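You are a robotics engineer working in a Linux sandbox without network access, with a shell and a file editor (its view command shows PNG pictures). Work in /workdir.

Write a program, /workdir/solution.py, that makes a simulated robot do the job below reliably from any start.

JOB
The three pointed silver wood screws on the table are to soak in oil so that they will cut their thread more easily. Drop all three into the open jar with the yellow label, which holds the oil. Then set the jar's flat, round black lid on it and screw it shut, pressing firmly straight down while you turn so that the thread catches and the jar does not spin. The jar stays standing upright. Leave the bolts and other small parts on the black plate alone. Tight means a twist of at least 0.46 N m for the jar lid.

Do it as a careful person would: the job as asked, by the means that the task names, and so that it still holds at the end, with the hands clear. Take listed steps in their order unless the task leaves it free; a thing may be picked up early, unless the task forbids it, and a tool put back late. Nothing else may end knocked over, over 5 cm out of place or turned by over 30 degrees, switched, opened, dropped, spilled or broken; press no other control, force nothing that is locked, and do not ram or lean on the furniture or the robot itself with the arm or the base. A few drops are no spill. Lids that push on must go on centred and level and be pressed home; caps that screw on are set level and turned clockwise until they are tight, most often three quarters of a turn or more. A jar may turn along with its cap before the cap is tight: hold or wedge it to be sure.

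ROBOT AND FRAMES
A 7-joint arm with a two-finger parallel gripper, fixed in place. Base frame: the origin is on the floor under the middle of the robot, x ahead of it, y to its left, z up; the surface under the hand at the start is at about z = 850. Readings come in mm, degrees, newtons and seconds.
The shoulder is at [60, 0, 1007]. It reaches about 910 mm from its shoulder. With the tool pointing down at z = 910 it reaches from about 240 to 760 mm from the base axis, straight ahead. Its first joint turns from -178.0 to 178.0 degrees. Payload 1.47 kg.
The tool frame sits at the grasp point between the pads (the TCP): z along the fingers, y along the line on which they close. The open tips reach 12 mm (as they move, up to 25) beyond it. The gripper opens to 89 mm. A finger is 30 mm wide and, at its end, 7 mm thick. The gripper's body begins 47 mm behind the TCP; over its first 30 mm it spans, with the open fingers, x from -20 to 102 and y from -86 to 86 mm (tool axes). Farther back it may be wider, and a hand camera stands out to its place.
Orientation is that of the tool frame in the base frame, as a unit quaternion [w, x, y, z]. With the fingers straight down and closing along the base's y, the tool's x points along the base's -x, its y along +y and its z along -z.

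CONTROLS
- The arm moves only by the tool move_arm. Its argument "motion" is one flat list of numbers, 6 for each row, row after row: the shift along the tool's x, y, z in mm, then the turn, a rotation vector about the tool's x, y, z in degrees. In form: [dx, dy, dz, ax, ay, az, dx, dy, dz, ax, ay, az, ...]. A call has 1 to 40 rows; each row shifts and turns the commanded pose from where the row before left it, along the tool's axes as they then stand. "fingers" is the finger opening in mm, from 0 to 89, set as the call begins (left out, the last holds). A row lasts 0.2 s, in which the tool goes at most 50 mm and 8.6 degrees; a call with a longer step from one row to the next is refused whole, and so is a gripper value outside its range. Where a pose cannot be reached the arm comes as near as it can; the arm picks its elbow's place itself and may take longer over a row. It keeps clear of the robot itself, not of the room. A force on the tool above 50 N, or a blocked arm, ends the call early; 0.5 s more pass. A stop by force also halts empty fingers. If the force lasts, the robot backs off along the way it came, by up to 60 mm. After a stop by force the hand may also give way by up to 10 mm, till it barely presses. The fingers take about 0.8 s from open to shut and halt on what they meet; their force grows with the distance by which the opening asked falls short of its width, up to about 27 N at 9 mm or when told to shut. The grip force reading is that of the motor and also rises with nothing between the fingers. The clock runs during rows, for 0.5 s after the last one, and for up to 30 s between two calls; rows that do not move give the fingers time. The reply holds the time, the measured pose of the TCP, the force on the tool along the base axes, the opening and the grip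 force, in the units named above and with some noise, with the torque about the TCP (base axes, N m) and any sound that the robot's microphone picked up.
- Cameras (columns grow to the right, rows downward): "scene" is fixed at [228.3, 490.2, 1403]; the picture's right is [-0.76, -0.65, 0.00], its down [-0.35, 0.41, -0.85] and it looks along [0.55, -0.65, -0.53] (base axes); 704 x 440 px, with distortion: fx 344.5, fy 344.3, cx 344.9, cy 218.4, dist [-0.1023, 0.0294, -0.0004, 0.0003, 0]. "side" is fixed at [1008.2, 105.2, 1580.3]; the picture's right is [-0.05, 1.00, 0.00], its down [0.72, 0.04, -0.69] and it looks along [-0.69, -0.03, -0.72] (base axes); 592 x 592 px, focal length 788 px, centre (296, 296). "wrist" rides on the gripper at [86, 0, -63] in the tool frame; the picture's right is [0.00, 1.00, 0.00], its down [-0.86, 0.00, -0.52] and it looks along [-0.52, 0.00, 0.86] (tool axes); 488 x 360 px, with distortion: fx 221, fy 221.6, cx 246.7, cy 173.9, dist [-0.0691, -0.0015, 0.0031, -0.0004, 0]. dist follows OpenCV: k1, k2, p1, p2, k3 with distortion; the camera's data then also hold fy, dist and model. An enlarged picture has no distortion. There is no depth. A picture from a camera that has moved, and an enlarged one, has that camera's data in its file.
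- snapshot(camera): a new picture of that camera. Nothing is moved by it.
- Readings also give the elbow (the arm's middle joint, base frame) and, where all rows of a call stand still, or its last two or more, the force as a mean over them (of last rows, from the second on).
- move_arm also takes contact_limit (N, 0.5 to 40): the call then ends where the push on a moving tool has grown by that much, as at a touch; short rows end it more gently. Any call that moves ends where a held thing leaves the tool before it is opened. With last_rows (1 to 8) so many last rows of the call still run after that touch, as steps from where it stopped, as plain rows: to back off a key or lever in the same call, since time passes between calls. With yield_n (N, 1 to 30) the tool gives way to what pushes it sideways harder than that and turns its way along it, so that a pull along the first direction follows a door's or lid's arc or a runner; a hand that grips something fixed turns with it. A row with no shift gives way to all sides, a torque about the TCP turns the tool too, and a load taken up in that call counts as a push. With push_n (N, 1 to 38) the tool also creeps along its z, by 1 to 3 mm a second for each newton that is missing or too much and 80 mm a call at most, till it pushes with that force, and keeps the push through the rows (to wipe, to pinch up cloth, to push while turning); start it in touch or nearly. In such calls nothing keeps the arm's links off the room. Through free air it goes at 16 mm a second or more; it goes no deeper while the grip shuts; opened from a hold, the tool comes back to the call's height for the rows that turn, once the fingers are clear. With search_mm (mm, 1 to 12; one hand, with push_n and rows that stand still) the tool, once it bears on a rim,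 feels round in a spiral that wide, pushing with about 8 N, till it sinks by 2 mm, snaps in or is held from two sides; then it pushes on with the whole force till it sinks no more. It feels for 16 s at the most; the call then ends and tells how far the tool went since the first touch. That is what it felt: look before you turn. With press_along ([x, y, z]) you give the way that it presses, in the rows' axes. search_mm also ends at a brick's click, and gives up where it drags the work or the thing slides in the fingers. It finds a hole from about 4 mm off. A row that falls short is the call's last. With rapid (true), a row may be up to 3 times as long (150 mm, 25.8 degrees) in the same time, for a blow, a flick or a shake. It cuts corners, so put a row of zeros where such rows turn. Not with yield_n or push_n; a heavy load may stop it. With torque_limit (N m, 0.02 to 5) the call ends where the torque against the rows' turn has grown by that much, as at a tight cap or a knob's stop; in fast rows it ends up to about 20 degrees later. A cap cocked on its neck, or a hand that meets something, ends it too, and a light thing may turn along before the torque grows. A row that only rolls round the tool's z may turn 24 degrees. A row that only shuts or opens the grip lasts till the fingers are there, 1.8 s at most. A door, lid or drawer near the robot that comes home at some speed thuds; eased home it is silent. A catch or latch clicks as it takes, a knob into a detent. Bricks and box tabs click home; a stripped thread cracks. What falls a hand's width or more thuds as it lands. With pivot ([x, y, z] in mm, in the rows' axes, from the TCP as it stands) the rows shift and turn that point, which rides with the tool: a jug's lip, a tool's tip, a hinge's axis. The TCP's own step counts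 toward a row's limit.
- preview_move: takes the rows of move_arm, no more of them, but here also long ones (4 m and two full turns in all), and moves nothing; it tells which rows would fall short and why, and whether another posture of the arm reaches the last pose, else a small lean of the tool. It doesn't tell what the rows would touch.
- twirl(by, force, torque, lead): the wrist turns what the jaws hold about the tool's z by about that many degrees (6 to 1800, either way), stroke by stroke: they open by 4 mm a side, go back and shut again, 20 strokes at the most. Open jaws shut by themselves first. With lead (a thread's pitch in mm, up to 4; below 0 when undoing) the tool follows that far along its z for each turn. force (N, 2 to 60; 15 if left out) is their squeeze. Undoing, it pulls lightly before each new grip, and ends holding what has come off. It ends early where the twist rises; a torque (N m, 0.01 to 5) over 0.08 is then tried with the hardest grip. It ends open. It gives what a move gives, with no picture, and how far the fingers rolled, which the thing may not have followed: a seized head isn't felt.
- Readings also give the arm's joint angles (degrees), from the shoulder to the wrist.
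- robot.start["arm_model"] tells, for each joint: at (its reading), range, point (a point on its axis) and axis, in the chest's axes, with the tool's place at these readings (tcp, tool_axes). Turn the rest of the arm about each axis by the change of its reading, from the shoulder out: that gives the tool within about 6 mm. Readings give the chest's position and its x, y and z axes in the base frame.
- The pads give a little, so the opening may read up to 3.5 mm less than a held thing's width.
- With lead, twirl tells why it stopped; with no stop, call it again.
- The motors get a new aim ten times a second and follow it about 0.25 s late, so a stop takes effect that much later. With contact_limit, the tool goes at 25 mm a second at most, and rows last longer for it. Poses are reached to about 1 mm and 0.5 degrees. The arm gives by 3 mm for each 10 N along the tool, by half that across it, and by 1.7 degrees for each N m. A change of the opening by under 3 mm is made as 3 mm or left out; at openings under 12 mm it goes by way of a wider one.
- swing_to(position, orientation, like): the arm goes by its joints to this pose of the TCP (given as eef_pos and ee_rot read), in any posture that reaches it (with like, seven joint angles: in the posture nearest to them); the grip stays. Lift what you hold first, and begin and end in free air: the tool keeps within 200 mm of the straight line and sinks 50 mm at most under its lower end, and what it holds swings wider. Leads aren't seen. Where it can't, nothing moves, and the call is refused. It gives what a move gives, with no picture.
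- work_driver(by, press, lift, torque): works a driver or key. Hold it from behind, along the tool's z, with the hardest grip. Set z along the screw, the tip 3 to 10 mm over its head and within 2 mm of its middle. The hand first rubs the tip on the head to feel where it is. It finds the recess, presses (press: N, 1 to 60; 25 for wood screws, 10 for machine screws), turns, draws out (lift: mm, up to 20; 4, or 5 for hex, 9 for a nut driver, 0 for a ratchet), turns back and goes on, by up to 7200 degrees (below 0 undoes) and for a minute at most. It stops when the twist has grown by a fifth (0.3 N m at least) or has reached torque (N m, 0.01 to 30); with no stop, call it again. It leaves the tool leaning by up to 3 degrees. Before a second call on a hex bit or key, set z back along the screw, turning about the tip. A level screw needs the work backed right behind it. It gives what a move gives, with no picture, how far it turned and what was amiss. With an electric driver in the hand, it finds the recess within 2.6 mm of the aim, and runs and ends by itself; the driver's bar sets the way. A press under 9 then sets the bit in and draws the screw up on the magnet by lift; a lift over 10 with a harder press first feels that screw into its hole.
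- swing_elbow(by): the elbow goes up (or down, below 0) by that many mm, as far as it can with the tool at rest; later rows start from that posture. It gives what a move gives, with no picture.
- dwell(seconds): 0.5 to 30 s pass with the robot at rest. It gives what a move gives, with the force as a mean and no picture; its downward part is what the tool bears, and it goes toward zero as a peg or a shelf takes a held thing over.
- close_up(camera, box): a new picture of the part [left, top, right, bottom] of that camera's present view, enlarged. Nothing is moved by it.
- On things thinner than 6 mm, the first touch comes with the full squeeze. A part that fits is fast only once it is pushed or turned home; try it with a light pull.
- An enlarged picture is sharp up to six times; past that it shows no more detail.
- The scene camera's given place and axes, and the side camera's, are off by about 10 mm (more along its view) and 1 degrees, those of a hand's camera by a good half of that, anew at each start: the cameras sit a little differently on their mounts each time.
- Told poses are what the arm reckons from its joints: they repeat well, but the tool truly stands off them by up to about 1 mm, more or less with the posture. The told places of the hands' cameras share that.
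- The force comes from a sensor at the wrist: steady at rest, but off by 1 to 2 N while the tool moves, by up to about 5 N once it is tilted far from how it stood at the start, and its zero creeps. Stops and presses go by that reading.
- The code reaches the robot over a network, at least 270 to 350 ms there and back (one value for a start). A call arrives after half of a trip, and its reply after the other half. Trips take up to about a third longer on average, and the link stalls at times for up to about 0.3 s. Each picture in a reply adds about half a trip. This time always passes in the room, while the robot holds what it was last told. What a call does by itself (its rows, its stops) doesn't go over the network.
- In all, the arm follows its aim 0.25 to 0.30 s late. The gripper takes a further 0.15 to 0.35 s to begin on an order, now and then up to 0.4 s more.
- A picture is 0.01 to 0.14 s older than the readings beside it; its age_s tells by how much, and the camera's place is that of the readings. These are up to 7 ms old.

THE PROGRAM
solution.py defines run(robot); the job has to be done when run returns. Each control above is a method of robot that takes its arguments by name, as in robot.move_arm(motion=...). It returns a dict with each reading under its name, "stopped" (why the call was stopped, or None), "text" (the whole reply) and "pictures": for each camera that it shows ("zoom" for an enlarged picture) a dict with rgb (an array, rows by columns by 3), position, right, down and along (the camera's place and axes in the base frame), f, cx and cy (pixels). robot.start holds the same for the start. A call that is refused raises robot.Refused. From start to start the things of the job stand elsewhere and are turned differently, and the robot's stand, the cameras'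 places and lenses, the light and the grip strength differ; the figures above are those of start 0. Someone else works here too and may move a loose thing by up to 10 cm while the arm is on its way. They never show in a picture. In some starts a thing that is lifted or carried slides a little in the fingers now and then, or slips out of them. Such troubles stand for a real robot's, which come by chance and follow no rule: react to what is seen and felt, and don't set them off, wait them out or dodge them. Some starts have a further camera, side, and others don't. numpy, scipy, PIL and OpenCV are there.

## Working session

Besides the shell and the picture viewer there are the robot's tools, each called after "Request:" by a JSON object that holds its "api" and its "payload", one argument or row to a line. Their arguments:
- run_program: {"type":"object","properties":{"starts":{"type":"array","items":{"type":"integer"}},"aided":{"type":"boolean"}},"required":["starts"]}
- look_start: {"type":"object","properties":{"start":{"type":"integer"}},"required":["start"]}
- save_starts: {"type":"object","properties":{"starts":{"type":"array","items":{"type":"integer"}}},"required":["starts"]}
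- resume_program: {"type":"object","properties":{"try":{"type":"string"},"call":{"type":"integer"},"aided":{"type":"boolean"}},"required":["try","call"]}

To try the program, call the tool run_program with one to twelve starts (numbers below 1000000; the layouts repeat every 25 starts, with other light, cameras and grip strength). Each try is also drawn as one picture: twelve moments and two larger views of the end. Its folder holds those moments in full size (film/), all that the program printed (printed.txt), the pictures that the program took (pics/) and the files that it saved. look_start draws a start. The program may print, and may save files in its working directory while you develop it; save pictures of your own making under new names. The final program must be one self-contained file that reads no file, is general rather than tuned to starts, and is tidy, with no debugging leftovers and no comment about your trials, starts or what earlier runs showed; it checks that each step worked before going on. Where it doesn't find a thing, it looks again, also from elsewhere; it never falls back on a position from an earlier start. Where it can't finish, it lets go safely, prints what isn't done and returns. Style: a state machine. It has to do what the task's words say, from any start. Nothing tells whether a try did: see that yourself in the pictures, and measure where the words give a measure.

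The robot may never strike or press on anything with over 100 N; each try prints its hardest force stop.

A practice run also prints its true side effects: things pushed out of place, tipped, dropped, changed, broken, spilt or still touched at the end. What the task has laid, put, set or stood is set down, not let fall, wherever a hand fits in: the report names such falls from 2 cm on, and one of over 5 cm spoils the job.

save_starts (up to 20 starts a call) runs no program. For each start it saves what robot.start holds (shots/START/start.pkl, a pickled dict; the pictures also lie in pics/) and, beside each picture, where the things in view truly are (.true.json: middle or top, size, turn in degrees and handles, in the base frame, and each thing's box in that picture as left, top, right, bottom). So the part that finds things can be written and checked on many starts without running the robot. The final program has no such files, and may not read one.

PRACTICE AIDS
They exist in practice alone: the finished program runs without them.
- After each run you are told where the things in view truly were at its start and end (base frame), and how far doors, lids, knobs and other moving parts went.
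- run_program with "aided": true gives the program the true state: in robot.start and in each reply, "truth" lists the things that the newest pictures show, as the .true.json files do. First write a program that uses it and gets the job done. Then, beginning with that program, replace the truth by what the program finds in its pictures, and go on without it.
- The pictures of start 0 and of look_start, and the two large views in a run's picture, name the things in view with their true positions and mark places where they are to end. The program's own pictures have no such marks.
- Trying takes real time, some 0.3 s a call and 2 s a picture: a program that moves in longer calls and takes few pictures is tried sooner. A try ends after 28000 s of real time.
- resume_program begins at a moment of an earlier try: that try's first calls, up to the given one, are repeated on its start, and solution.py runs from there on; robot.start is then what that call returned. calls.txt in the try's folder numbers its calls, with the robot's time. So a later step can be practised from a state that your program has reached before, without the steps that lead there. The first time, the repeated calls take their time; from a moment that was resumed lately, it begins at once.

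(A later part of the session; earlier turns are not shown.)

View /workdir/dev/scene_a.png

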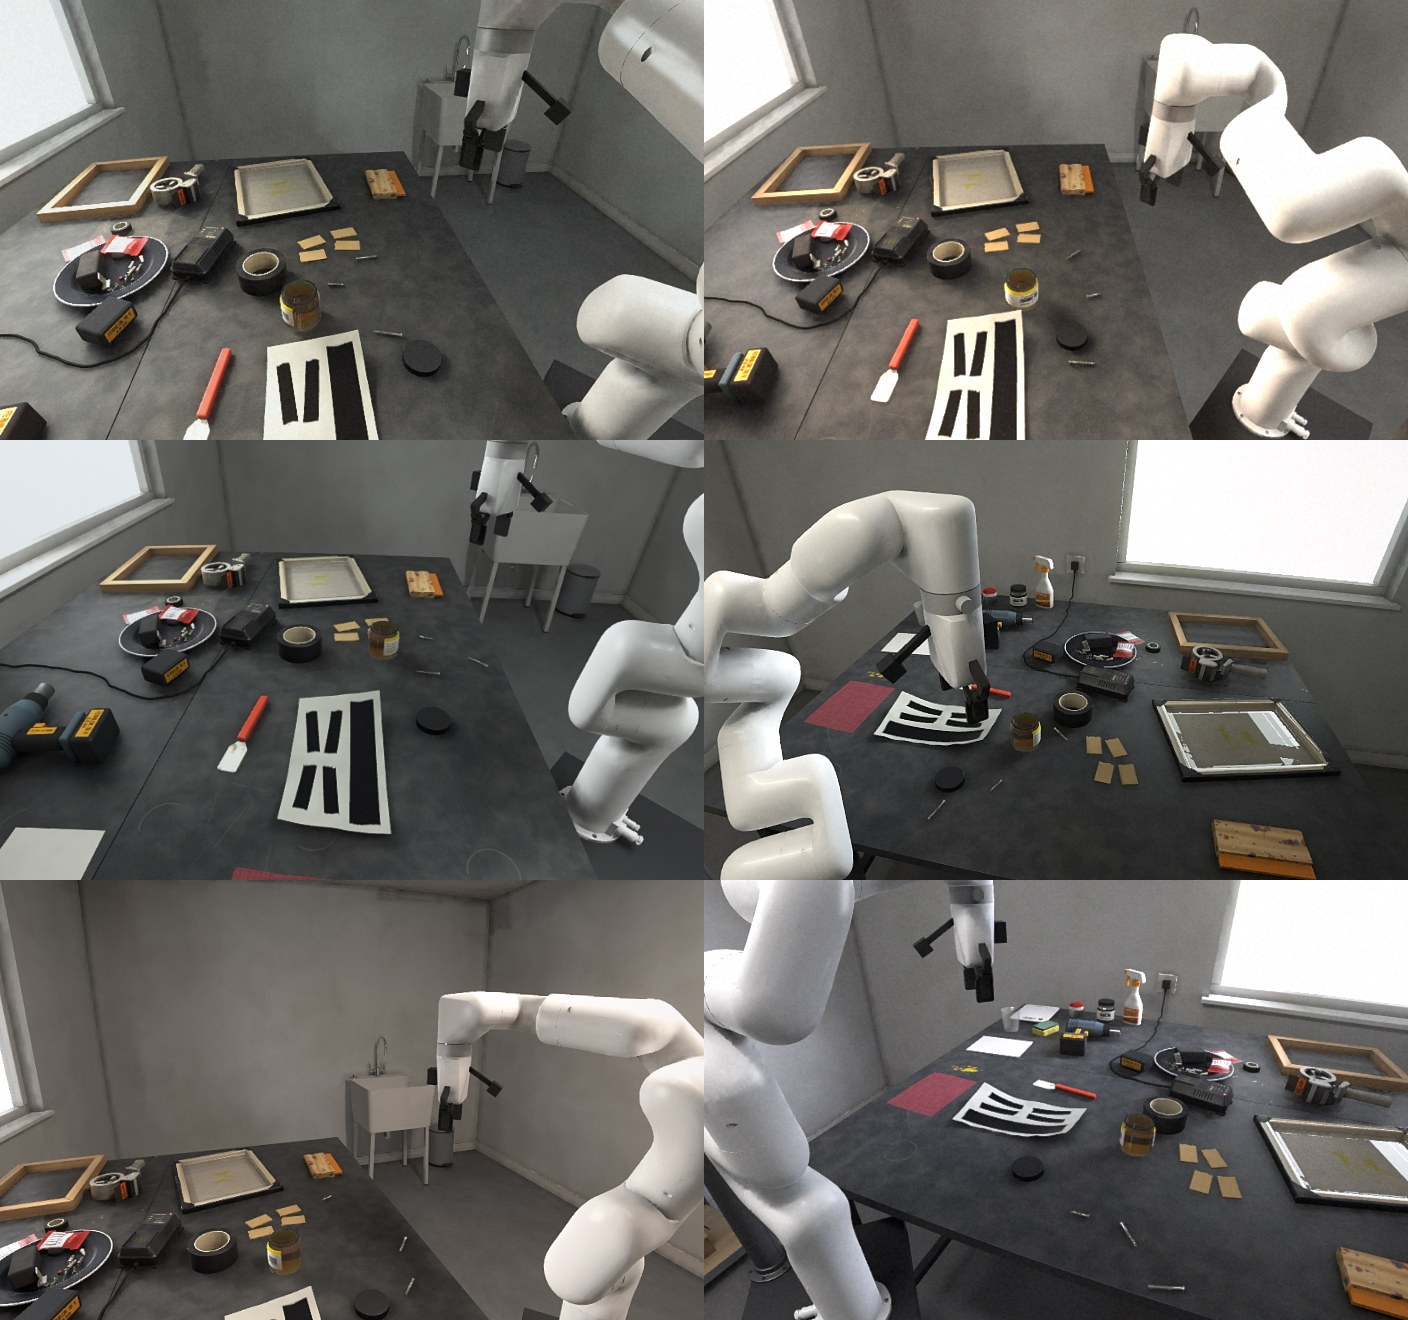

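View /workdir/dev/scene_b.png

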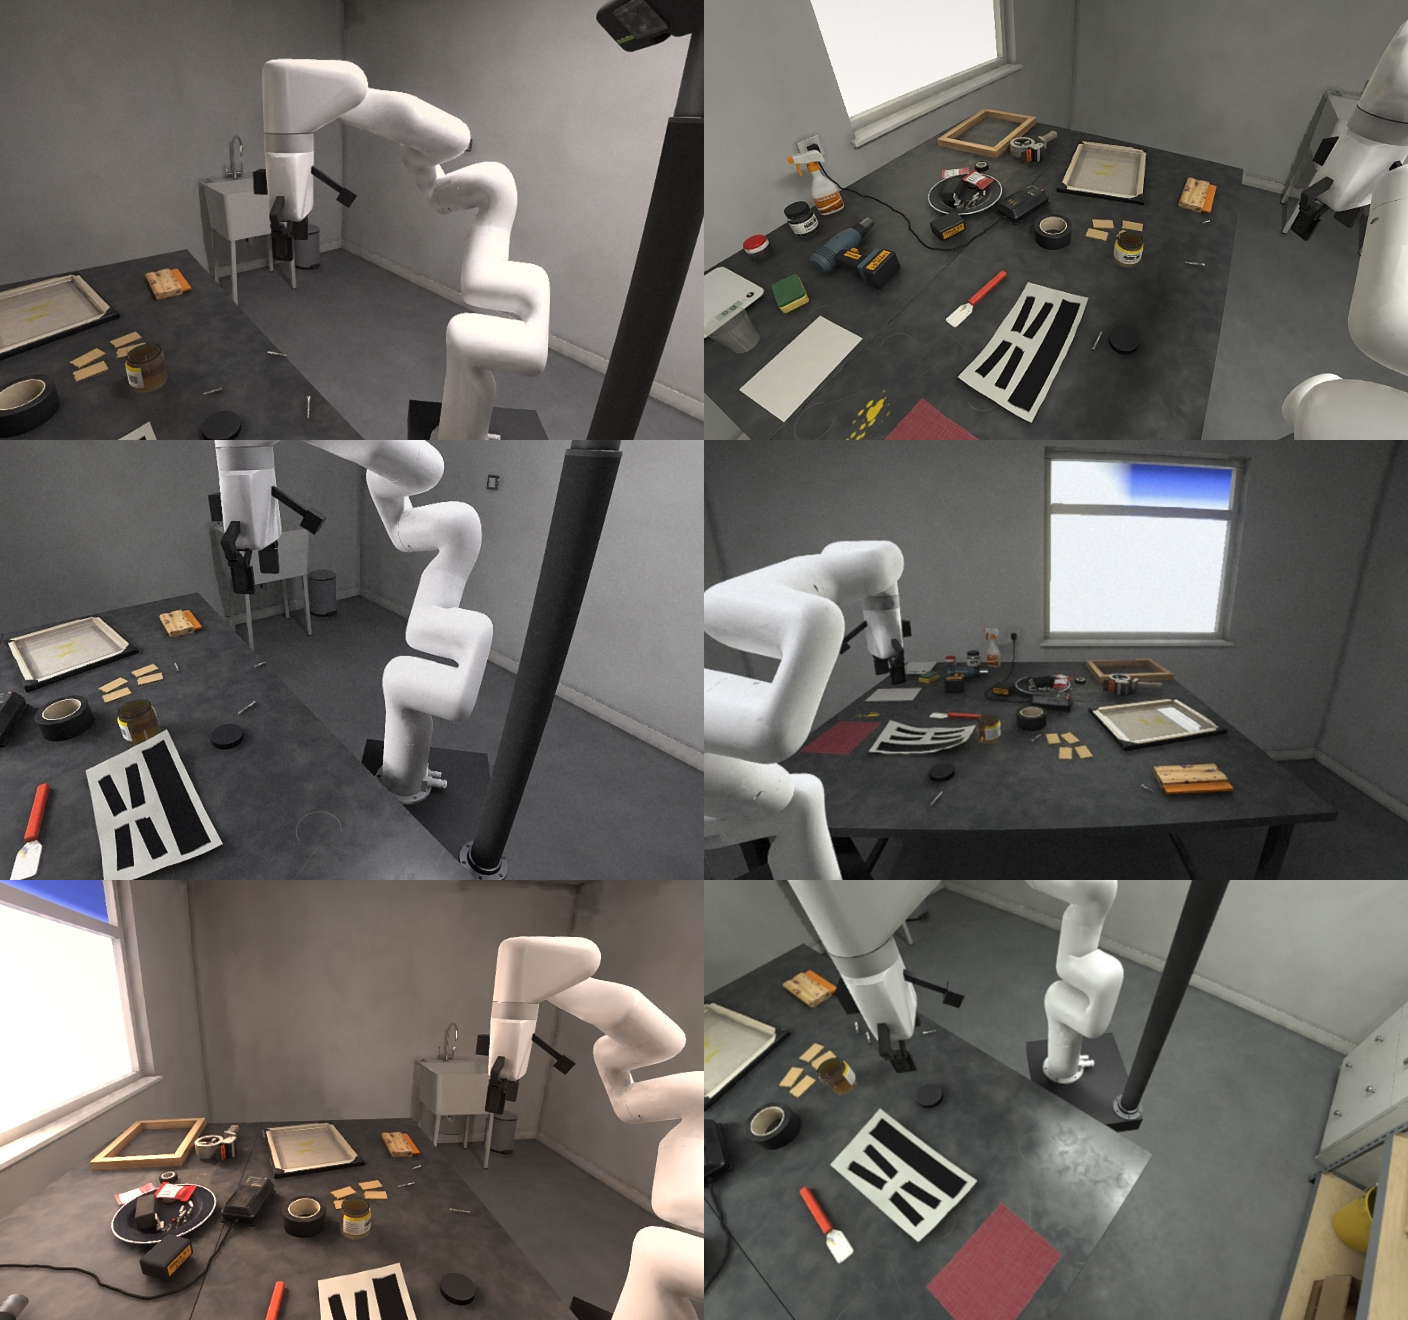

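View /workdir/dev/scene_c.png

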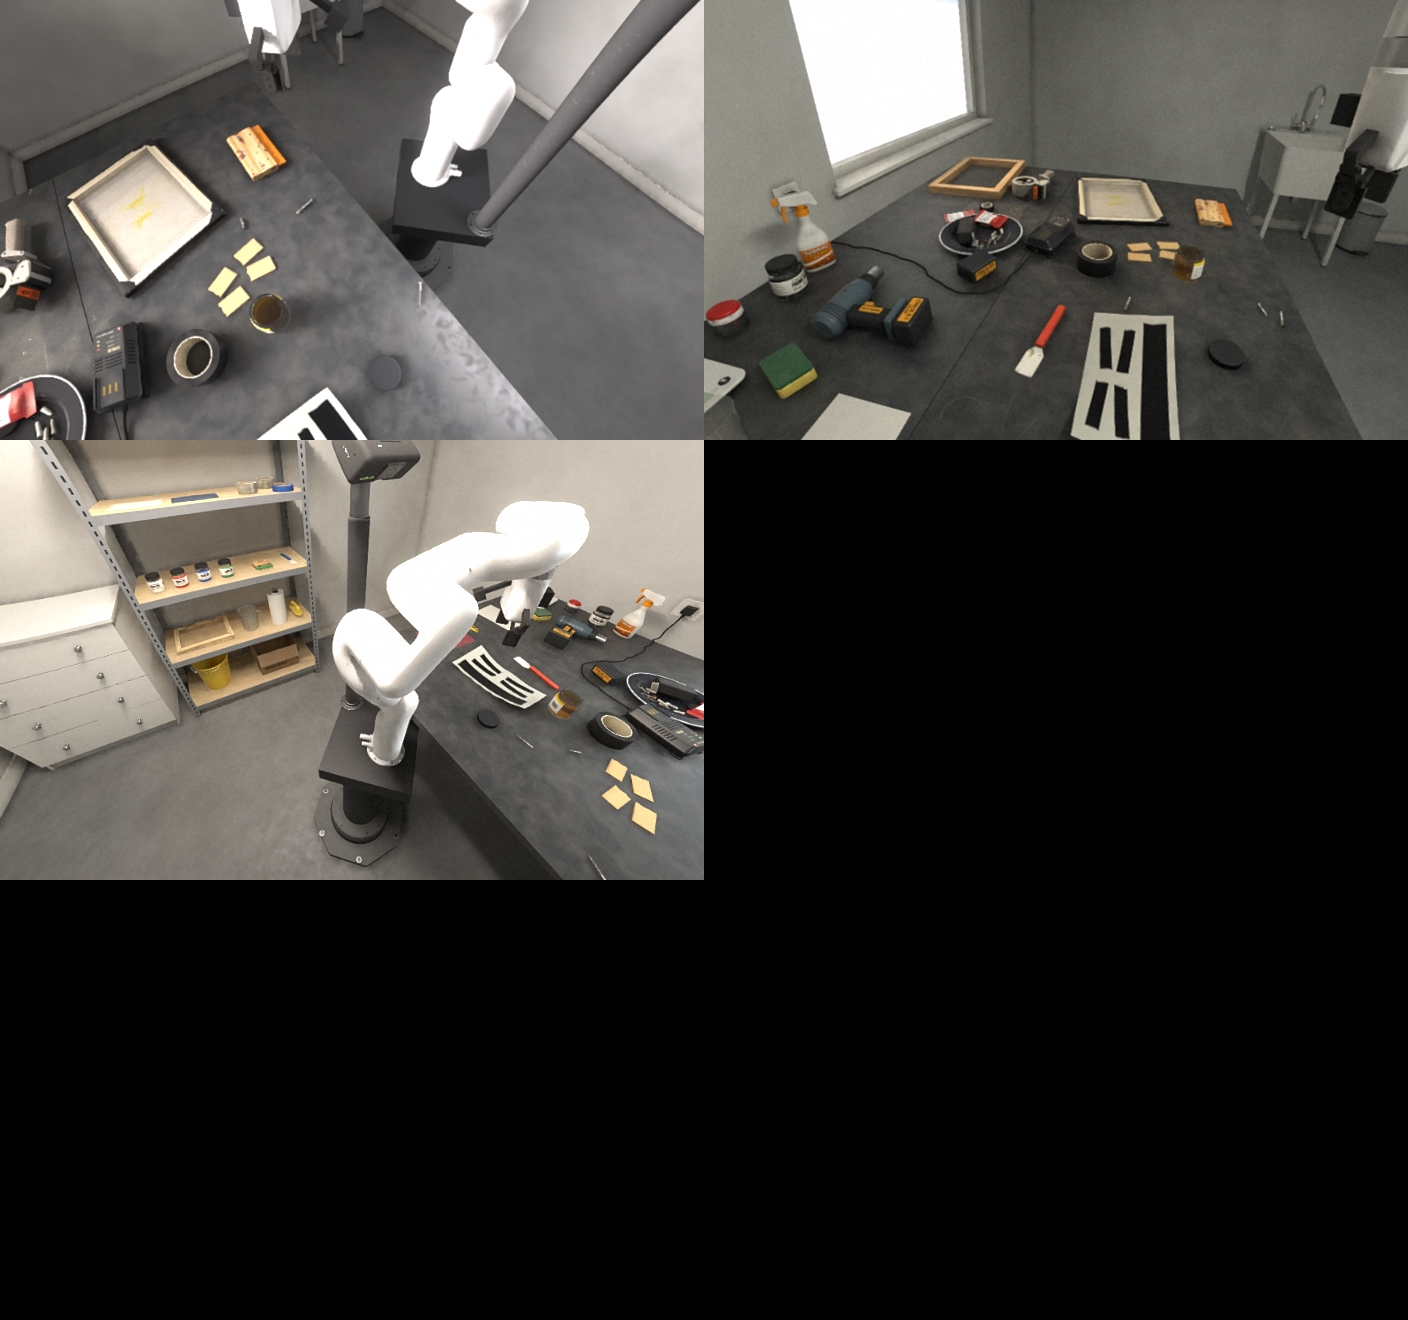

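View /workdir/dev/wrist_a.png

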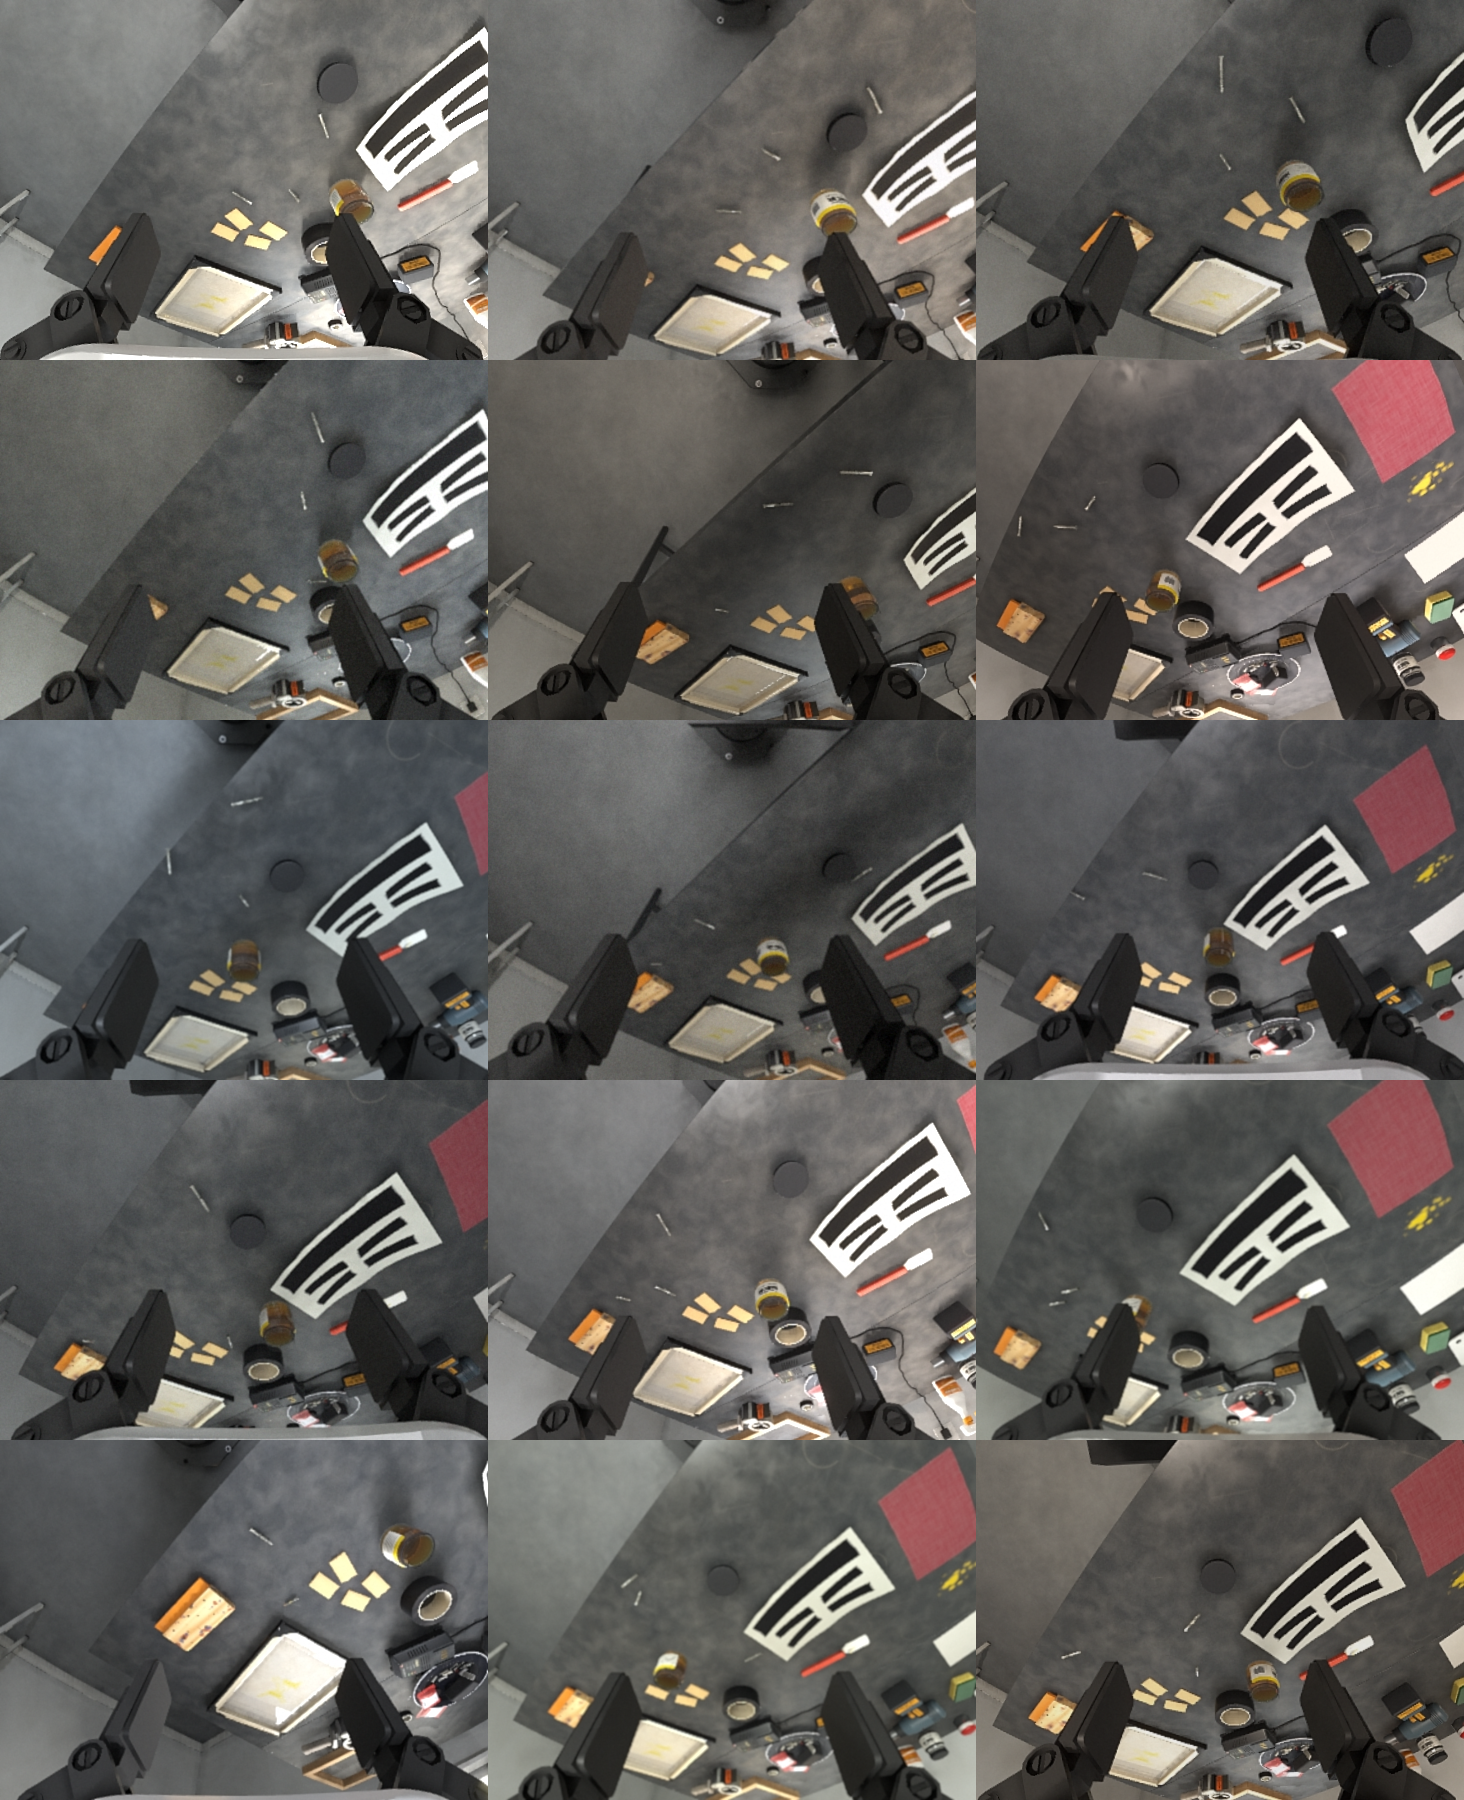

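```bash
cd /workdir; cat > dev/lib0.py <<'E'
import numpy as np, pickle, time
from scipy.spatial.transform import Rotation as Rot
def qR(q): return Rot.from_quat([q[1],q[2],q[3],q[0]]).as_matrix()
def Rq(R):
    x,y,z,w=Rot.from_matrix(R).as_quat(); return [float(w),float(x),float(y),float(z)]
def rv(v): return Rot.from_rotvec(np.radians(v)).as_matrix()
R0=np.diag([-1.,1,-1])
def down(yaw,pitch=0): return rv([0,0,yaw])@R0@rv([0,pitch,0])
class A:
    def __init__(s,robot): s.r=robot; s.last=robot.start; s.truth={}
    @property
    def p(s): return np.array(s.last['eef_pos'],float)
    @property
    def R(s): return qR(s.last['ee_rot'])
    def call(s,name,show=True,**k):
        t=time.time(); o=getattr(s.r,name)(**k)
        if 'eef_pos' in o: s.last=o
        if show: print('##',name,{a:(b if a!='motion' else len(b)//6) for a,b in k.items()},'real %.1f'%(time.time()-t),list(o.get('pictures',{}).keys()),'\n',o['text'])
        return o
    def rows(s,p,R,step=40,astep=8):
        p0,Ra=s.p,s.R
        w=Rot.from_matrix(Ra.T@R).as_rotvec(degrees=True)
        n=int(max(1,np.ceil(np.linalg.norm(p-p0)/step),np.ceil(np.linalg.norm(w)/astep)))
        out=[];Rc=Ra
        for i in range(n):
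            out+=list(Rc.T@(p-p0)/n)+list(w/n); Rc=Rc@rv(w/n)
        return [float(x) for x in out]
    def go(s,p,R,step=40,show=True,**k):
        return s.call('move_arm',show=show,motion=s.rows(np.array(p,float),R,step),**k)
    def look(s,target,dist,yaw,pitch=-31.3,show=False):
        R=down(yaw,pitch); al=R@np.array([-0.52,0,0.854])
        p=np.array(target)-al*dist-R@np.array([86,0,-63.])
        return s.go(p,R,show=show)
E
cat > solution.py <<'E'
import sys; sys.path.insert(0,'/workdir/dev')
exec(open('/workdir/dev/lib0.py').read())
def run(robot):
    a=A(robot); print(robot.start['truth']); print(dir(robot))
    o=a.go([450,0,1100],down(0)); print(o.keys())
    o=a.call('snapshot',camera='wrist'); print(o.keys())
    o=a.call('close_up',camera='wrist',box=[200,100,300,200]); print(o.keys(),{k:(v if k!='rgb' else v.shape) for k,v in o['pictures']['zoom'].items()})
    o=a.call('close_up',camera='wrist',box=[0,0,488,360]); print(o.keys(),{k:(v if k!='rgb' else v.shape) for k,v in o['pictures']['zoom'].items()})
    o=a.call('close_up',camera='wrist',box=[0,0,244,180]); print(o.keys(),{k:(v if k!='rgb' else v.shape) for k,v in o['pictures']['zoom'].items()})
    a.call('preview_move',motion=[-300,-358,230,0,0,0])
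    a.call('preview_move',motion=[0,0,0,0,0,170,0,0,0,0,0,170])
    a.call('preview_move',motion=[0,0,0,0,0,-170,0,0,0,0,0,-170])
    a.look([604,194,940],200,20,show=True)
    a.call('close_up',camera='wrist',box=[170,100,320,250])
    a.look([368,127,865],200,20,show=True)
    a.call('close_up',camera='wrist',box=[170,100,320,250])
    a.look([448,118,854],200,20,show=True)
    a.call('close_up',camera='wrist',box=[200,130,290,220])
    for w in (89,60,30,15,0):
        a.go([500,0,900],down(0),fingers=w,show=False)
        a.go([500,0,850],down(0),step=5,contact_limit=3)
        a.call('dwell',seconds=0.5)
        a.go([500,0,900],down(0),show=False)
E
```

```text
(no output)
```

Request:
{"api": "run_program", "payload": {
  "starts": [0],
  "aided": true
}}

```text
start 0: the program ran to its end; ended at 49 s after 34 calls; force stops 0; side effects: none; picture: runs/002_start0/film.png
truly, at the start (base frame, mm): wood screw middle [618.0, -42.0, 854.0], turned -128.0 degrees; ink jar middle [604.0, 194.0, 895.0], turned 85.0 degrees; wood screw middle [448.0, 118.0, 854.0], turned 28.0 degrees; wood screw middle [612.0, 78.0, 854.0], turned -138.0 degrees; jar lid middle [368.0, 127.0, 857.0], turned -45.0 degrees
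truly, at the end (base frame, mm): wood screw middle [618.0, -42.0, 854.0], turned -128.0 degrees; ink jar middle [604.0, 194.0, 895.0], turned 85.0 degrees; wood screw middle [448.0, 118.0, 854.0], turned 28.0 degrees; wood screw middle [612.0, 78.0, 854.0], turned -138.0 degrees; jar lid middle [368.0, 127.0, 857.0], turned -45.0 degrees; cardboard spacer middle [687.0, -51.0, 852.0], turned -51.0 degrees; cardboard spacer middle [727.0, 37.0, 852.0], turned -37.0 degrees; cardboard spacer middle [730.0, -87.0, 852.0], turned -33.0 degrees; cardboard spacer middle [769.0, -2.0, 852.0], turned -20.0 degrees; short tape strip middle [478.0, 295.0, 855.0], its own corners [[432.0, 327.0, 851.0], [505.0, 247.0, 866.0], [523.0, 263.0, 863.0], [450.0, 343.0, 852.0]], 100% lying open; cloth tape roll middle [757.0, 170.0, 874.0], turned -45.0 degrees; long tape strip middle [391.0, 300.0, 857.0], its own corners [[273.0, 377.0, 860.0], [476.0, 192.0, 883.0], [509.0, 225.0, 874.0], [306.0, 411.0, 864.0]], 100% lying open; short tape strip middle [508.0, 324.0, 852.0], its own corners [[456.0, 347.0, 852.0], [545.0, 283.0, 860.0], [559.0, 302.0, 857.0], [470.0, 366.0, 852.0]], 100% lying open; release paper middle [424.0, 333.0, 859.0], its own corners [[254.0, 375.0, 863.0], [478.0, 172.0, 893.0], [595.0, 291.0, 862.0], [372.0, 494.0, 887.0]], 100% lying open; short tape strip middle [380.0, 387.0, 854.0], its own corners [[329.0, 411.0, 861.0], [416.0, 344.0, 852.0], [430.0, 363.0, 851.0], [345.0, 429.0, 865.0]], 100% lying open; ink spatula middle [590.0, 421.0, 857.0], turned 127.0 degrees
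0.5, 0.6, 875.0]
ee_rot: [0.0, 0.0, 1.0, -0.001]
wrist_force: [0.2, -0.2, 0.5]
mean force: [0.11, -0.22, 0.63]
ft_torque: [0.06, 0.03, 0.0]
gripper_width: 30.0
gripper_force: 0.0
joint angles: [-96.1, -23.1, 92.9, 130.0, 29.4, 52.6, 158.2]
elbow: [125.0, 111.1, 1275.1]
chest position: [-0.1, 0.1, 1007.0]
chest axes: [[1.0, 0.0, 0.0], [0.0, 1.0, 0.0], [0.0, 0.0, 1.0]]
## move_arm {'motion': 11, 'contact_limit': 3} real 1.2 [] 
 time: 39.4
eef_pos: [500.5, -0.9, 875.3]
ee_rot: [0.0, 0.001, 1.0, 0.002]
wrist_force: [-0.1, -0.3, 1.0]
ft_torque: [0.07, 0.02, 0.0]
gripper_width: 14.8
gripper_force: 0.1
joint angles: [-96.4, -23.0, 92.8, 129.9, 29.6, 52.8, 157.8]
elbow: [124.9, 110.0, 1276.0]
joints allow a turn about the tool's z of: [40.0, -350.0]
chest position: [-0.1, 0.1, 1007.0]
chest axes: [[1.0, 0.0, 0.0], [0.0, 1.0, 0.0], [0.0, 0.0, 1.0]]
stopped in row 7: the force on the tool changed by as much as was asked; the commanded pose now lies on the row's line, as far along as the tool got
## dwell {'seconds': 0.5} real 1.0 [] 
 time: 40.8
eef_pos: [500.5, -0.9, 875.3]
ee_rot: [0.0, 0.001, 1.0, 0.002]
wrist_force: [0.1, -0.2, 0.8]
mean force: [0.05, -0.28, 0.72]
ft_torque: [0.06, 0.03, 0.0]
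gripper_width: 14.8
gripper_force: 0.1
joint angles: [-96.4, -22.9, 92.8, 129.9, 29.6, 52.8, 157.8]
elbow: [124.9, 110.0, 1276.0]
chest position: [-0.1, 0.1, 1007.0]
chest axes: [[1.0, 0.0, 0.0], [0.0, 1.0, 0.0], [0.0, 0.0, 1.0]]
## move_arm {'motion': 10, 'contact_limit': 3} real 1.6 [] 
 time: 46.1
eef_pos: [499.5, 0.3, 874.4]
ee_rot: [0.0, 0.001, 1.0, 0.002]
wrist_force: [0.0, -0.2, 1.0]
ft_torque: [0.05, 0.05, 0.0]
gripper_width: 0.0
gripper_force: 21.8
joint angles: [-96.3, -23.1, 92.8, 130.1, 29.8, 52.7, 157.7]
elbow: [124.9, 111.0, 1275.1]
joints allow a turn about the tool's z of: [40.0, -350.0]
chest position: [-0.1, 0.1, 1007.0]
chest axes: [[1.0, 0.0, 0.0], [0.0, 1.0, 0.0], [0.0, 0.0, 1.0]]
stopped in row 7: the force on the tool changed by as much as was asked; the commanded pose now lies on the row's line, as far along as the tool got
## dwell {'seconds': 0.5} real 1.2 [] 
 time: 47.6
eef_pos: [499.5, 0.3, 874.4]
ee_rot: [0.0, 0.001, 1.0, 0.002]
wrist_force: [0.2, -0.3, 0.1]
mean force: [0.3, -0.22, 0.23]
ft_torque: [0.05, 0.04, 0.0]
gripper_width: 0.0
gripper_force: 22.2
joint angles: [-96.2, -23.1, 92.8, 130.1, 29.8, 52.7, 157.7]
elbow: [125.0, 110.9, 1276.1]
chest position: [-0.1, 0.1, 1007.0]
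chest axes: [[1.0, 0.0, 0.0], [0.0, 1.0, 0.0], [0.0, 0.0, 1.0]]
```

```bash
cd /workdir; ls runs/002_start0 runs/002_start0/pics; grep -v -E "^(chest|elbow|gripper_force|ft_torque)" runs/002_start0/printed.txt | cut -c1-700 | head -130; cat runs/002_start0/calls.txt | head -12 | cut -c1-200
```

```text
runs/002_start0:
calls.txt
film
film.png
pics
printed.txt
solution.py

runs/002_start0/pics:
000_scene.json
000_scene.png
000_side.json
000_side.png
000_wrist.json
000_wrist.png
002_wrist.json
002_wrist.png
003_zoom.json
003_zoom.png
004_zoom.json
004_zoom.png
005_zoom.json
005_zoom.png
011_zoom.json
011_zoom.png
014_zoom.json
014_zoom.png
016_zoom.json
016_zoom.png
[{'name': 'wood screw', 'centre': [618.0, -42.0, 854.0], 'size': [55.0, 8.0, 9.0], 'yaw': -128.0, 'tilt': 2, 'foot_top_z': [848.0, 859.0]}, {'name': 'ink jar', 'centre': [604.0, 194.0, 895.0], 'size': [76.0, 76.0, 90.0], 'yaw': 85.0, 'tilt': 0, 'foot_top_z': [850.0, 940.0]}, {'name': 'wood screw', 'centre': [448.0, 118.0, 854.0], 'size': [56.0, 8.0, 9.0], 'yaw': 28.0, 'tilt': 2, 'foot_top_z': [848.0, 859.0]}, {'name': 'wood screw', 'centre': [612.0, 78.0, 854.0], 'size': [38.0, 8.0, 9.0], 'yaw': -138.0, 'tilt': 3, 'foot_top_z': [848.0, 859.0]}, {'name': 'jar lid', 'centre': [368.0, 127.0, 857.0], 'size': [69.0, 68.0, 15.0], 'yaw': -45.0, 'tilt': 0, 'foot_top_z': [850.0, 865.0]}]
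['Refused', '__class__', '__copy__', '__deepcopy__', '__delattr__', '__dict__', '__dir__', '__doc__', '__eq__', '__firstlineno__', '__format__', '__ge__', '__getattr__', '__getattribute__', '__getstate__', '__gt__', '__hash__', '__init__', '__init_subclass__', '__le__', '__lt__', '__module__', '__ne__', '__new__', '__reduce__', '__reduce_ex__', '__repr__', '__setattr__', '__sizeof__', '__static_attributes__', '__str__', '__subclasshook__', '__weakref__', '_answer', '_n', 'start']
## move_arm {'motion': 3} real 0.8 [] 
 time: 1.4
eef_pos: [450.1, -1.3, 1099.5]
ee_rot: [-0.001, 0.0, 1.0, 0.0]
wrist_force: [0.0, 0.0, 0.1]
gripper_width: 88.8
joint angles: [-88.2, -47.5, 55.4, 109.3, 38.0, 100.1, 143.9]
joints allow a turn about the tool's z of: [60.0, -350.0]
dict_keys(['stopped', 'text', 'time', 'eef_pos', 'ee_rot', 'wrist_force', 'ft_torque', 'gripper_width', 'gripper_force', 'joint angles', 'elbow', "joints allow a turn about the tool's z of", 'chest position', 'chest axes', 'truth', 'pictures'])
## snapshot {'camera': 'wrist'} real 0.5 ['wrist'] 
 taken
dict_keys(['stopped', 'text', 'taken', 'truth', 'pictures'])
## close_up {'camera': 'wrist', 'box': [200, 100, 300, 200]} real 0.5 ['zoom'] 
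 3.56 times; it has an f, cx and cy of its own
dict_keys(['stopped', 'text', '3.56 times; it has an f, cx and cy of its own', 'truth', 'pictures']) {'position': array([ 3.6400e+02, -7.0000e-01,  1.1628e+03]), 'right': array([-2.1e-03,  1.0e+00, -5.0e-04]), 'down': array([0.8549, 0.002 , 0.5189]), 'along': array([ 5.189e-01,  7.000e-04, -8.549e-01]), 'f': 787.0, 'cx': 231.8, 'cy': 266.7, 'age_s': 0.021, 'rgb': (360, 488, 3)}
## close_up {'camera': 'wrist', 'box': [0, 0, 488, 360]} real 0.5 ['zoom'] 
 0.75 times; it has an f, cx and cy of its own
dict_keys(['stopped', 'text', '0.75 times; it has an f, cx and cy of its own', 'truth', 'pictures']) {'position': array([ 3.6410e+02, -8.0000e-01,  1.1629e+03]), 'right': array([-2.2e-03,  1.0e+00, -4.0e-04]), 'down': array([0.8549, 0.0021, 0.5188]), 'along': array([ 5.188e-01,  8.000e-04, -8.549e-01]), 'f': 165.5, 'cx': 248.8, 'cy': 178.2, 'age_s': 0.02, 'rgb': (360, 488, 3)}
## close_up {'camera': 'wrist', 'box': [0, 0, 244, 180]} real 0.5 ['zoom'] 
 1.48 times; it has an f, cx and cy of its own
dict_keys(['stopped', 'text', '1.48 times; it has an f, cx and cy of its own', 'truth', 'pictures']) {'position': array([ 3.6410e+02, -8.0000e-01,  1.1628e+03]), 'right': array([-2.2e-03,  1.0e+00, -3.0e-04]), 'down': array([0.8549, 0.002 , 0.5188]), 'along': array([ 0.5188,  0.0009, -0.8549]), 'f': 326.8, 'cx': 491.6, 'cy': 350.6, 'age_s': 0.04, 'rgb': (360, 488, 3)}
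## preview_move {'motion': 1} real 0.5 [] 
 would fall short: row 1 (row 1: the arm is stretched; short by 84.0 mm and 0.0 degrees; no clear posture reaches the last pose from here; it does with the tool turned by [-21.0, -21.0, 0.0] degrees about the base axes)
## preview_move {'motion': 2} real 0.5 [] 
 would fall short: row 1, 2 (row 1: the arm would meet the robot's body; short by 0.0 mm and 105.0 degrees; another posture of the arm reaches the last pose)
## preview_move {'motion': 2} real 0.3 [] 
 every row is in reach
## move_arm {'motion': 6} real 1.4 [] 
 time: 7.3
eef_pos: [536.7, 170.5, 1023.4]
ee_rot: [0.265, -0.165, 0.949, 0.047]
wrist_force: [-0.3, -0.3, 0.4]
gripper_width: 88.8
joint angles: [-68.8, -60.3, 65.7, 128.4, 75.1, 66.3, 132.0]
joints allow a turn about the tool's z of: [40.0, -340.0]
## close_up {'camera': 'wrist', 'box': [170, 100, 320, 250]} real 0.6 ['zoom'] 
 2.37 times; it has an f, cx and cy of its own
## move_arm {'motion': 7} real 2.0 [] 
 time: 11.3
eef_pos: [301.5, 101.0, 946.5]
ee_rot: [0.27, -0.17, 0.947, 0.048]
wrist_force: [0.3, -0.9, 0.4]
gripper_width: 88.8
joint angles: [3.0, -86.6, 26.6, 180.2, 37.5, 56.3, 158.9]
joints allow a turn about the tool's z of: [0.0, -350.0]
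## close_up {'camera': 'wrist', 'box': [170, 100, 320, 250]} real 0.7 ['zoom'] 
 2.37 times; it has an f, cx and cy of its own
## move_arm {'motion': 3} real 0.9 [] 
 time: 13.5
eef_pos: [381.2, 93.4, 937.0]
ee_rot: [0.263, -0.168, 0.949, 0.046]
wrist_force: [0.3, -0.8, 0.3]
gripper_width: 88.8
joint angles: [-7.9, -51.8, 29.5, 169.9, 47.0, 33.3, 143.2]
joints allow a turn about the tool's z of: [30.0, -360.0]
## close_up {'camera': 'wrist', 'box': [200, 130, 290, 220]} real 0.5 ['zoom'] 
 3.99 times; it has an f, cx and cy of its own
## move_arm {'motion': 11, 'contact_limit': 3} real 1.7 [] 
 time: 19.2
eef_pos: [498.6, 1.5, 862.4]
ee_rot: [0.005, -0.004, 1.0, 0.001]
wrist_force: [-0.6, 0.2, 1.6]
gripper_width: 88.8
joint angles: [-103.9, -10.0, 103.3, 132.7, 14.0, 45.2, 169.2]
joints allow a turn about the tool's z of: [40.0, -350.0]
stopped in row 10: the force on the tool changed by as much as was asked; the commanded pose now lies on the row's line, as far along as the tool got
## dwell {'seconds': 0.5} real 1.0 [] 
 time: 20.6
eef_pos: [498.6, 1.4, 862.4]
ee_rot: [0.006, -0.004, 1.0, 0.001]
wrist_force: [-0.3, 0.3, 1.0]
mean force: [-0.28, 0.34, 1.1]
gripper_width: 88.8
joint angles: [-103.8, -9.9, 103.2, 132.8, 13.9, 45.1, 169.1]
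## move_arm {'motion': 11, 'contact_limit': 3} real 1.4 [] 
 time: 26.0
eef_pos: [499.8, 0.2, 871.0]
ee_rot: [0.001, 0.0, 1.0, -0.001]
wrist_force: [-0.5, -0.2, 1.8]
gripper_width: 60.0
joint angles: [-97.3, -20.2, 94.7, 130.6, 26.3, 50.7, 160.4]
joints allow a turn about the tool's z of: [40.0, -350.0]
stopped in row 8: the force on the tool changed by as much as was asked; the commanded pose now lies on the row's line, as far along as the tool got
## dwell {'seconds': 0.5} real 1.1 [] 
 time: 27.5
eef_pos: [499.9, 0.3, 871.0]
ee_rot: [0.001, 0.0, 1.0, -0.001]
wrist_force: [-0.3, -0.3, 0.8]
mean force: [-0.29, -0.23, 1.01]
gripper_width: 60.0
joint angles: [-97.2, -20.2, 94.7, 130.6, 26.3, 50.7, 160.5]
## move_arm {'motion': 10, 'contact_limit': 3} real 1.3 [] 
 time: 32.8
eef_pos: [500.5, 0.6, 874.9]
ee_rot: [0.0, 0.0, 1.0, -0.001]
wrist_force: [-0.1, -0.3, 0.9]
gripper_width: 30.0
joint angles: [-96.2, -23.1, 92.9, 129.9, 29.4, 52.7, 158.2]
joints allow a turn about the tool's z of: [40.0, -350.0]
stopped in row 7: the force on the tool changed by as much as was asked; the commanded pose now lies on the row's line, as far along as the tool got
## dwell {'seconds': 0.5} real 1.0 [] 
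 time: 34.2
eef_pos: [500.5, 0.6, 875.0]
ee_rot: [0.0, 0.0, 1.0, -0.001]
wrist_force: [0.2, -0.2, 0.5]
mean force: [0.11, -0.22, 0.63]
gripper_width: 30.0
joint angles: [-96.1, -23.1, 92.9, 130.0, 29.4, 52.6, 158.2]
## move_arm {'motion': 11, 'contact_limit': 3} real 1.2 [] 
 time: 39.4
eef_pos: [500.5, -0.9, 875.3]
ee_rot: [0.0, 0.001, 1.0, 0.002]
wrist_force: [-0.1, -0.3, 1.0]
gripper_width: 14.8
joint angles: [-96.4, -23.0, 92.8, 129.9, 29.6, 52.8, 157.8]
joints allow a turn about the tool's z of: [40.0, -350.0]
stopped in row 7: the force on the tool changed by as much as was asked; the commanded pose now lies on the row's line, as far along as the tool got
## dwell {'seconds': 0.5} real 1.0 [] 
 time: 40.8
eef_pos: [500.5, -0.9, 875.3]
ee_rot: [0.0, 0.001, 1.0, 0.002]
wrist_force: [0.1, -0.2, 0.8]
mean force: [0.05, -0.28, 0.72]
gripper_width: 14.8
joint angles: [-96.4, -22.9, 92.8, 129.9, 29.6, 52.8, 157.8]
## move_arm {'motion': 10, 'contact_limit': 3} real 1.6 [] 
 time: 46.1
eef_pos: [499.5, 0.3, 874.4]
1 1.4 s move_arm
2 1.8 s snapshot
3 2.3 s close_up
4 2.9 s close_up
5 3.5 s close_up
6 4.2 s preview_move
7 4.7 s preview_move
8 5.1 s preview_move
9 7.3 s move_arm
10 7.7 s close_up
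11 11.3 s move_arm
12 11.7 s close_up
```

```bash
cd /workdir; python3 - <<'E'
import cv2, numpy as np
ims=[cv2.imread(f'runs/002_start0/pics/{n}.png') for n in ['002_wrist','004_zoom','003_zoom','011_zoom','014_zoom','016_zoom']]
cv2.imwrite('dev/t.png',np.vstack([np.hstack(ims[i:i+3]) for i in (0,3)]))
E
```

```text
(no output)
```

View /workdir/dev/t.png

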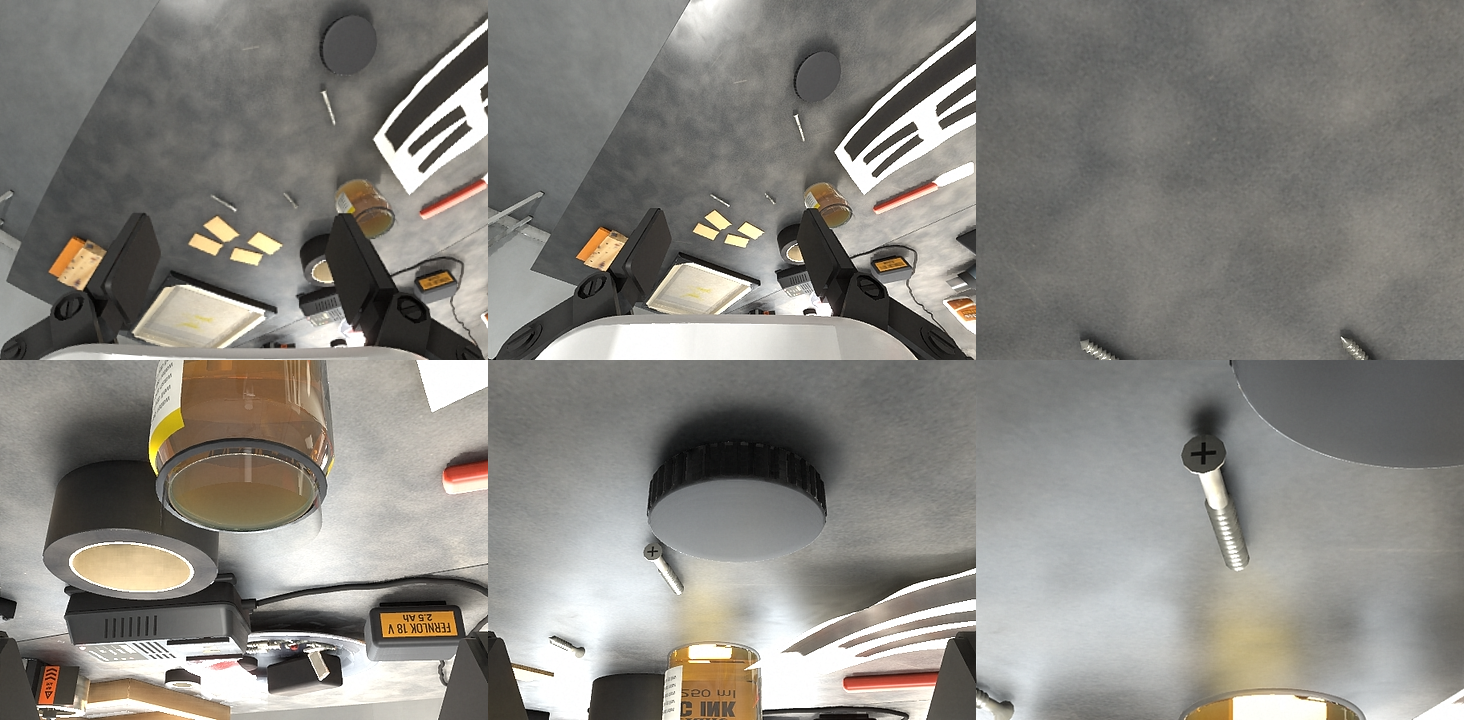

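```bash
cd /workdir; cat >> dev/lib0.py <<'E'
def brief(o):
    return ' '.join(f"{k}={o[k]}" for k in ('time','eef_pos','wrist_force','ft_torque','gripper_width','gripper_force') if k in o)+' '+' | '.join(l for l in o['text'].split('\n') if not l.startswith(('time','eef_pos','ee_rot','wrist_force','ft_torque','gripper_','chest','elbow')))
_call=A.call
def call(s,name,show=True,**k):
    o=_call(s,name,show=False,**k)
    if show: print('##',name,{a:(b if a!='motion' else len(b)//6) for a,b in k.items()},brief(o))
    return o
A.call=call
E
cat > solution.py <<'E'
exec(open('/workdir/dev/lib0.py').read())
def run(robot):
    a=A(robot); T=robot.start['truth']
    jar=np.array([t for t in T if t['name']=='ink jar'][0]['centre']); lid=np.array([t for t in T if t['name']=='jar lid'][0]['centre'])
    a.look([*jar[:2],940],180,20,31.3); a.call('close_up',camera='wrist',box=[186,114,306,234])
    a.look([*jar[:2],940],180,20,0); a.call('close_up',camera='wrist',box=[186,114,306,234])
    a.go([450,100,1050],down(20))
    for t in T:
        if t['name']!='wood screw': continue
        c=np.array(t['centre']); yaw=(t['yaw']+10)%180-10
        R=down(yaw)
        a.go([*c[:2],1010],R,fingers=22)
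        a.go([*c[:2],900],R)
        a.call('snapshot',camera='wrist')
        a.go([*c[:2],880],R)
        a.go([*c[:2],870],R,step=2,contact_limit=2)
        a.go(a.p+[0,0,0.7],R)
        a.call('move_arm',motion=[0]*6,fingers=0)
        a.go([*c[:2],1010],R)
        a.call('close_up',camera='wrist',box=[186,150,306,270])
        R=down(20,-45)
        tip=np.array([*jar[:2],946.])
        p=tip-R@[0,0,22.]
        a.go(p+[0,0,60],R)
        a.go(p,R,contact_limit=3)
        a.call('close_up',camera='wrist',box=[146,110,346,310])
        a.call('close_up',camera='side',box=[340,380,490,550])
        a.call('move_arm',motion=[0]*18,fingers=16)
        a.go(p+[0,0,60],R)
    a.look([*jar[:2],940],180,20,31.3); a.call('close_up',camera='wrist',box=[186,114,306,234])
    a.look([*jar[:2],940],180,20,0); o=a.call('close_up',camera='wrist',box=[186,114,306,234]); print(o['truth'])
    R=down(20)
    a.go([*lid[:2],1010],R,fingers=89)
    a.go([*lid[:2],900],R)
    a.call('snapshot',camera='wrist')
    a.go([*lid[:2],871.5],R,contact_limit=3)
    a.call('move_arm',motion=[0]*6,fingers=0)
    a.go([*lid[:2],1010],R)
    o=a.call('snapshot',camera='wrist'); print(o['truth'])
    a.go([*jar[:2],1010],down(150))
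    a.go([*jar[:2],1010],down(300))
    a.go([*jar[:2],970],down(300))
    a.call('snapshot',camera='wrist')
    a.go([*jar[:2],940],down(300),step=3,contact_limit=3)
    o=a.call('close_up',camera='side',box=[340,380,490,550]); print(o['truth'])
E
```

```text
(no output)
```

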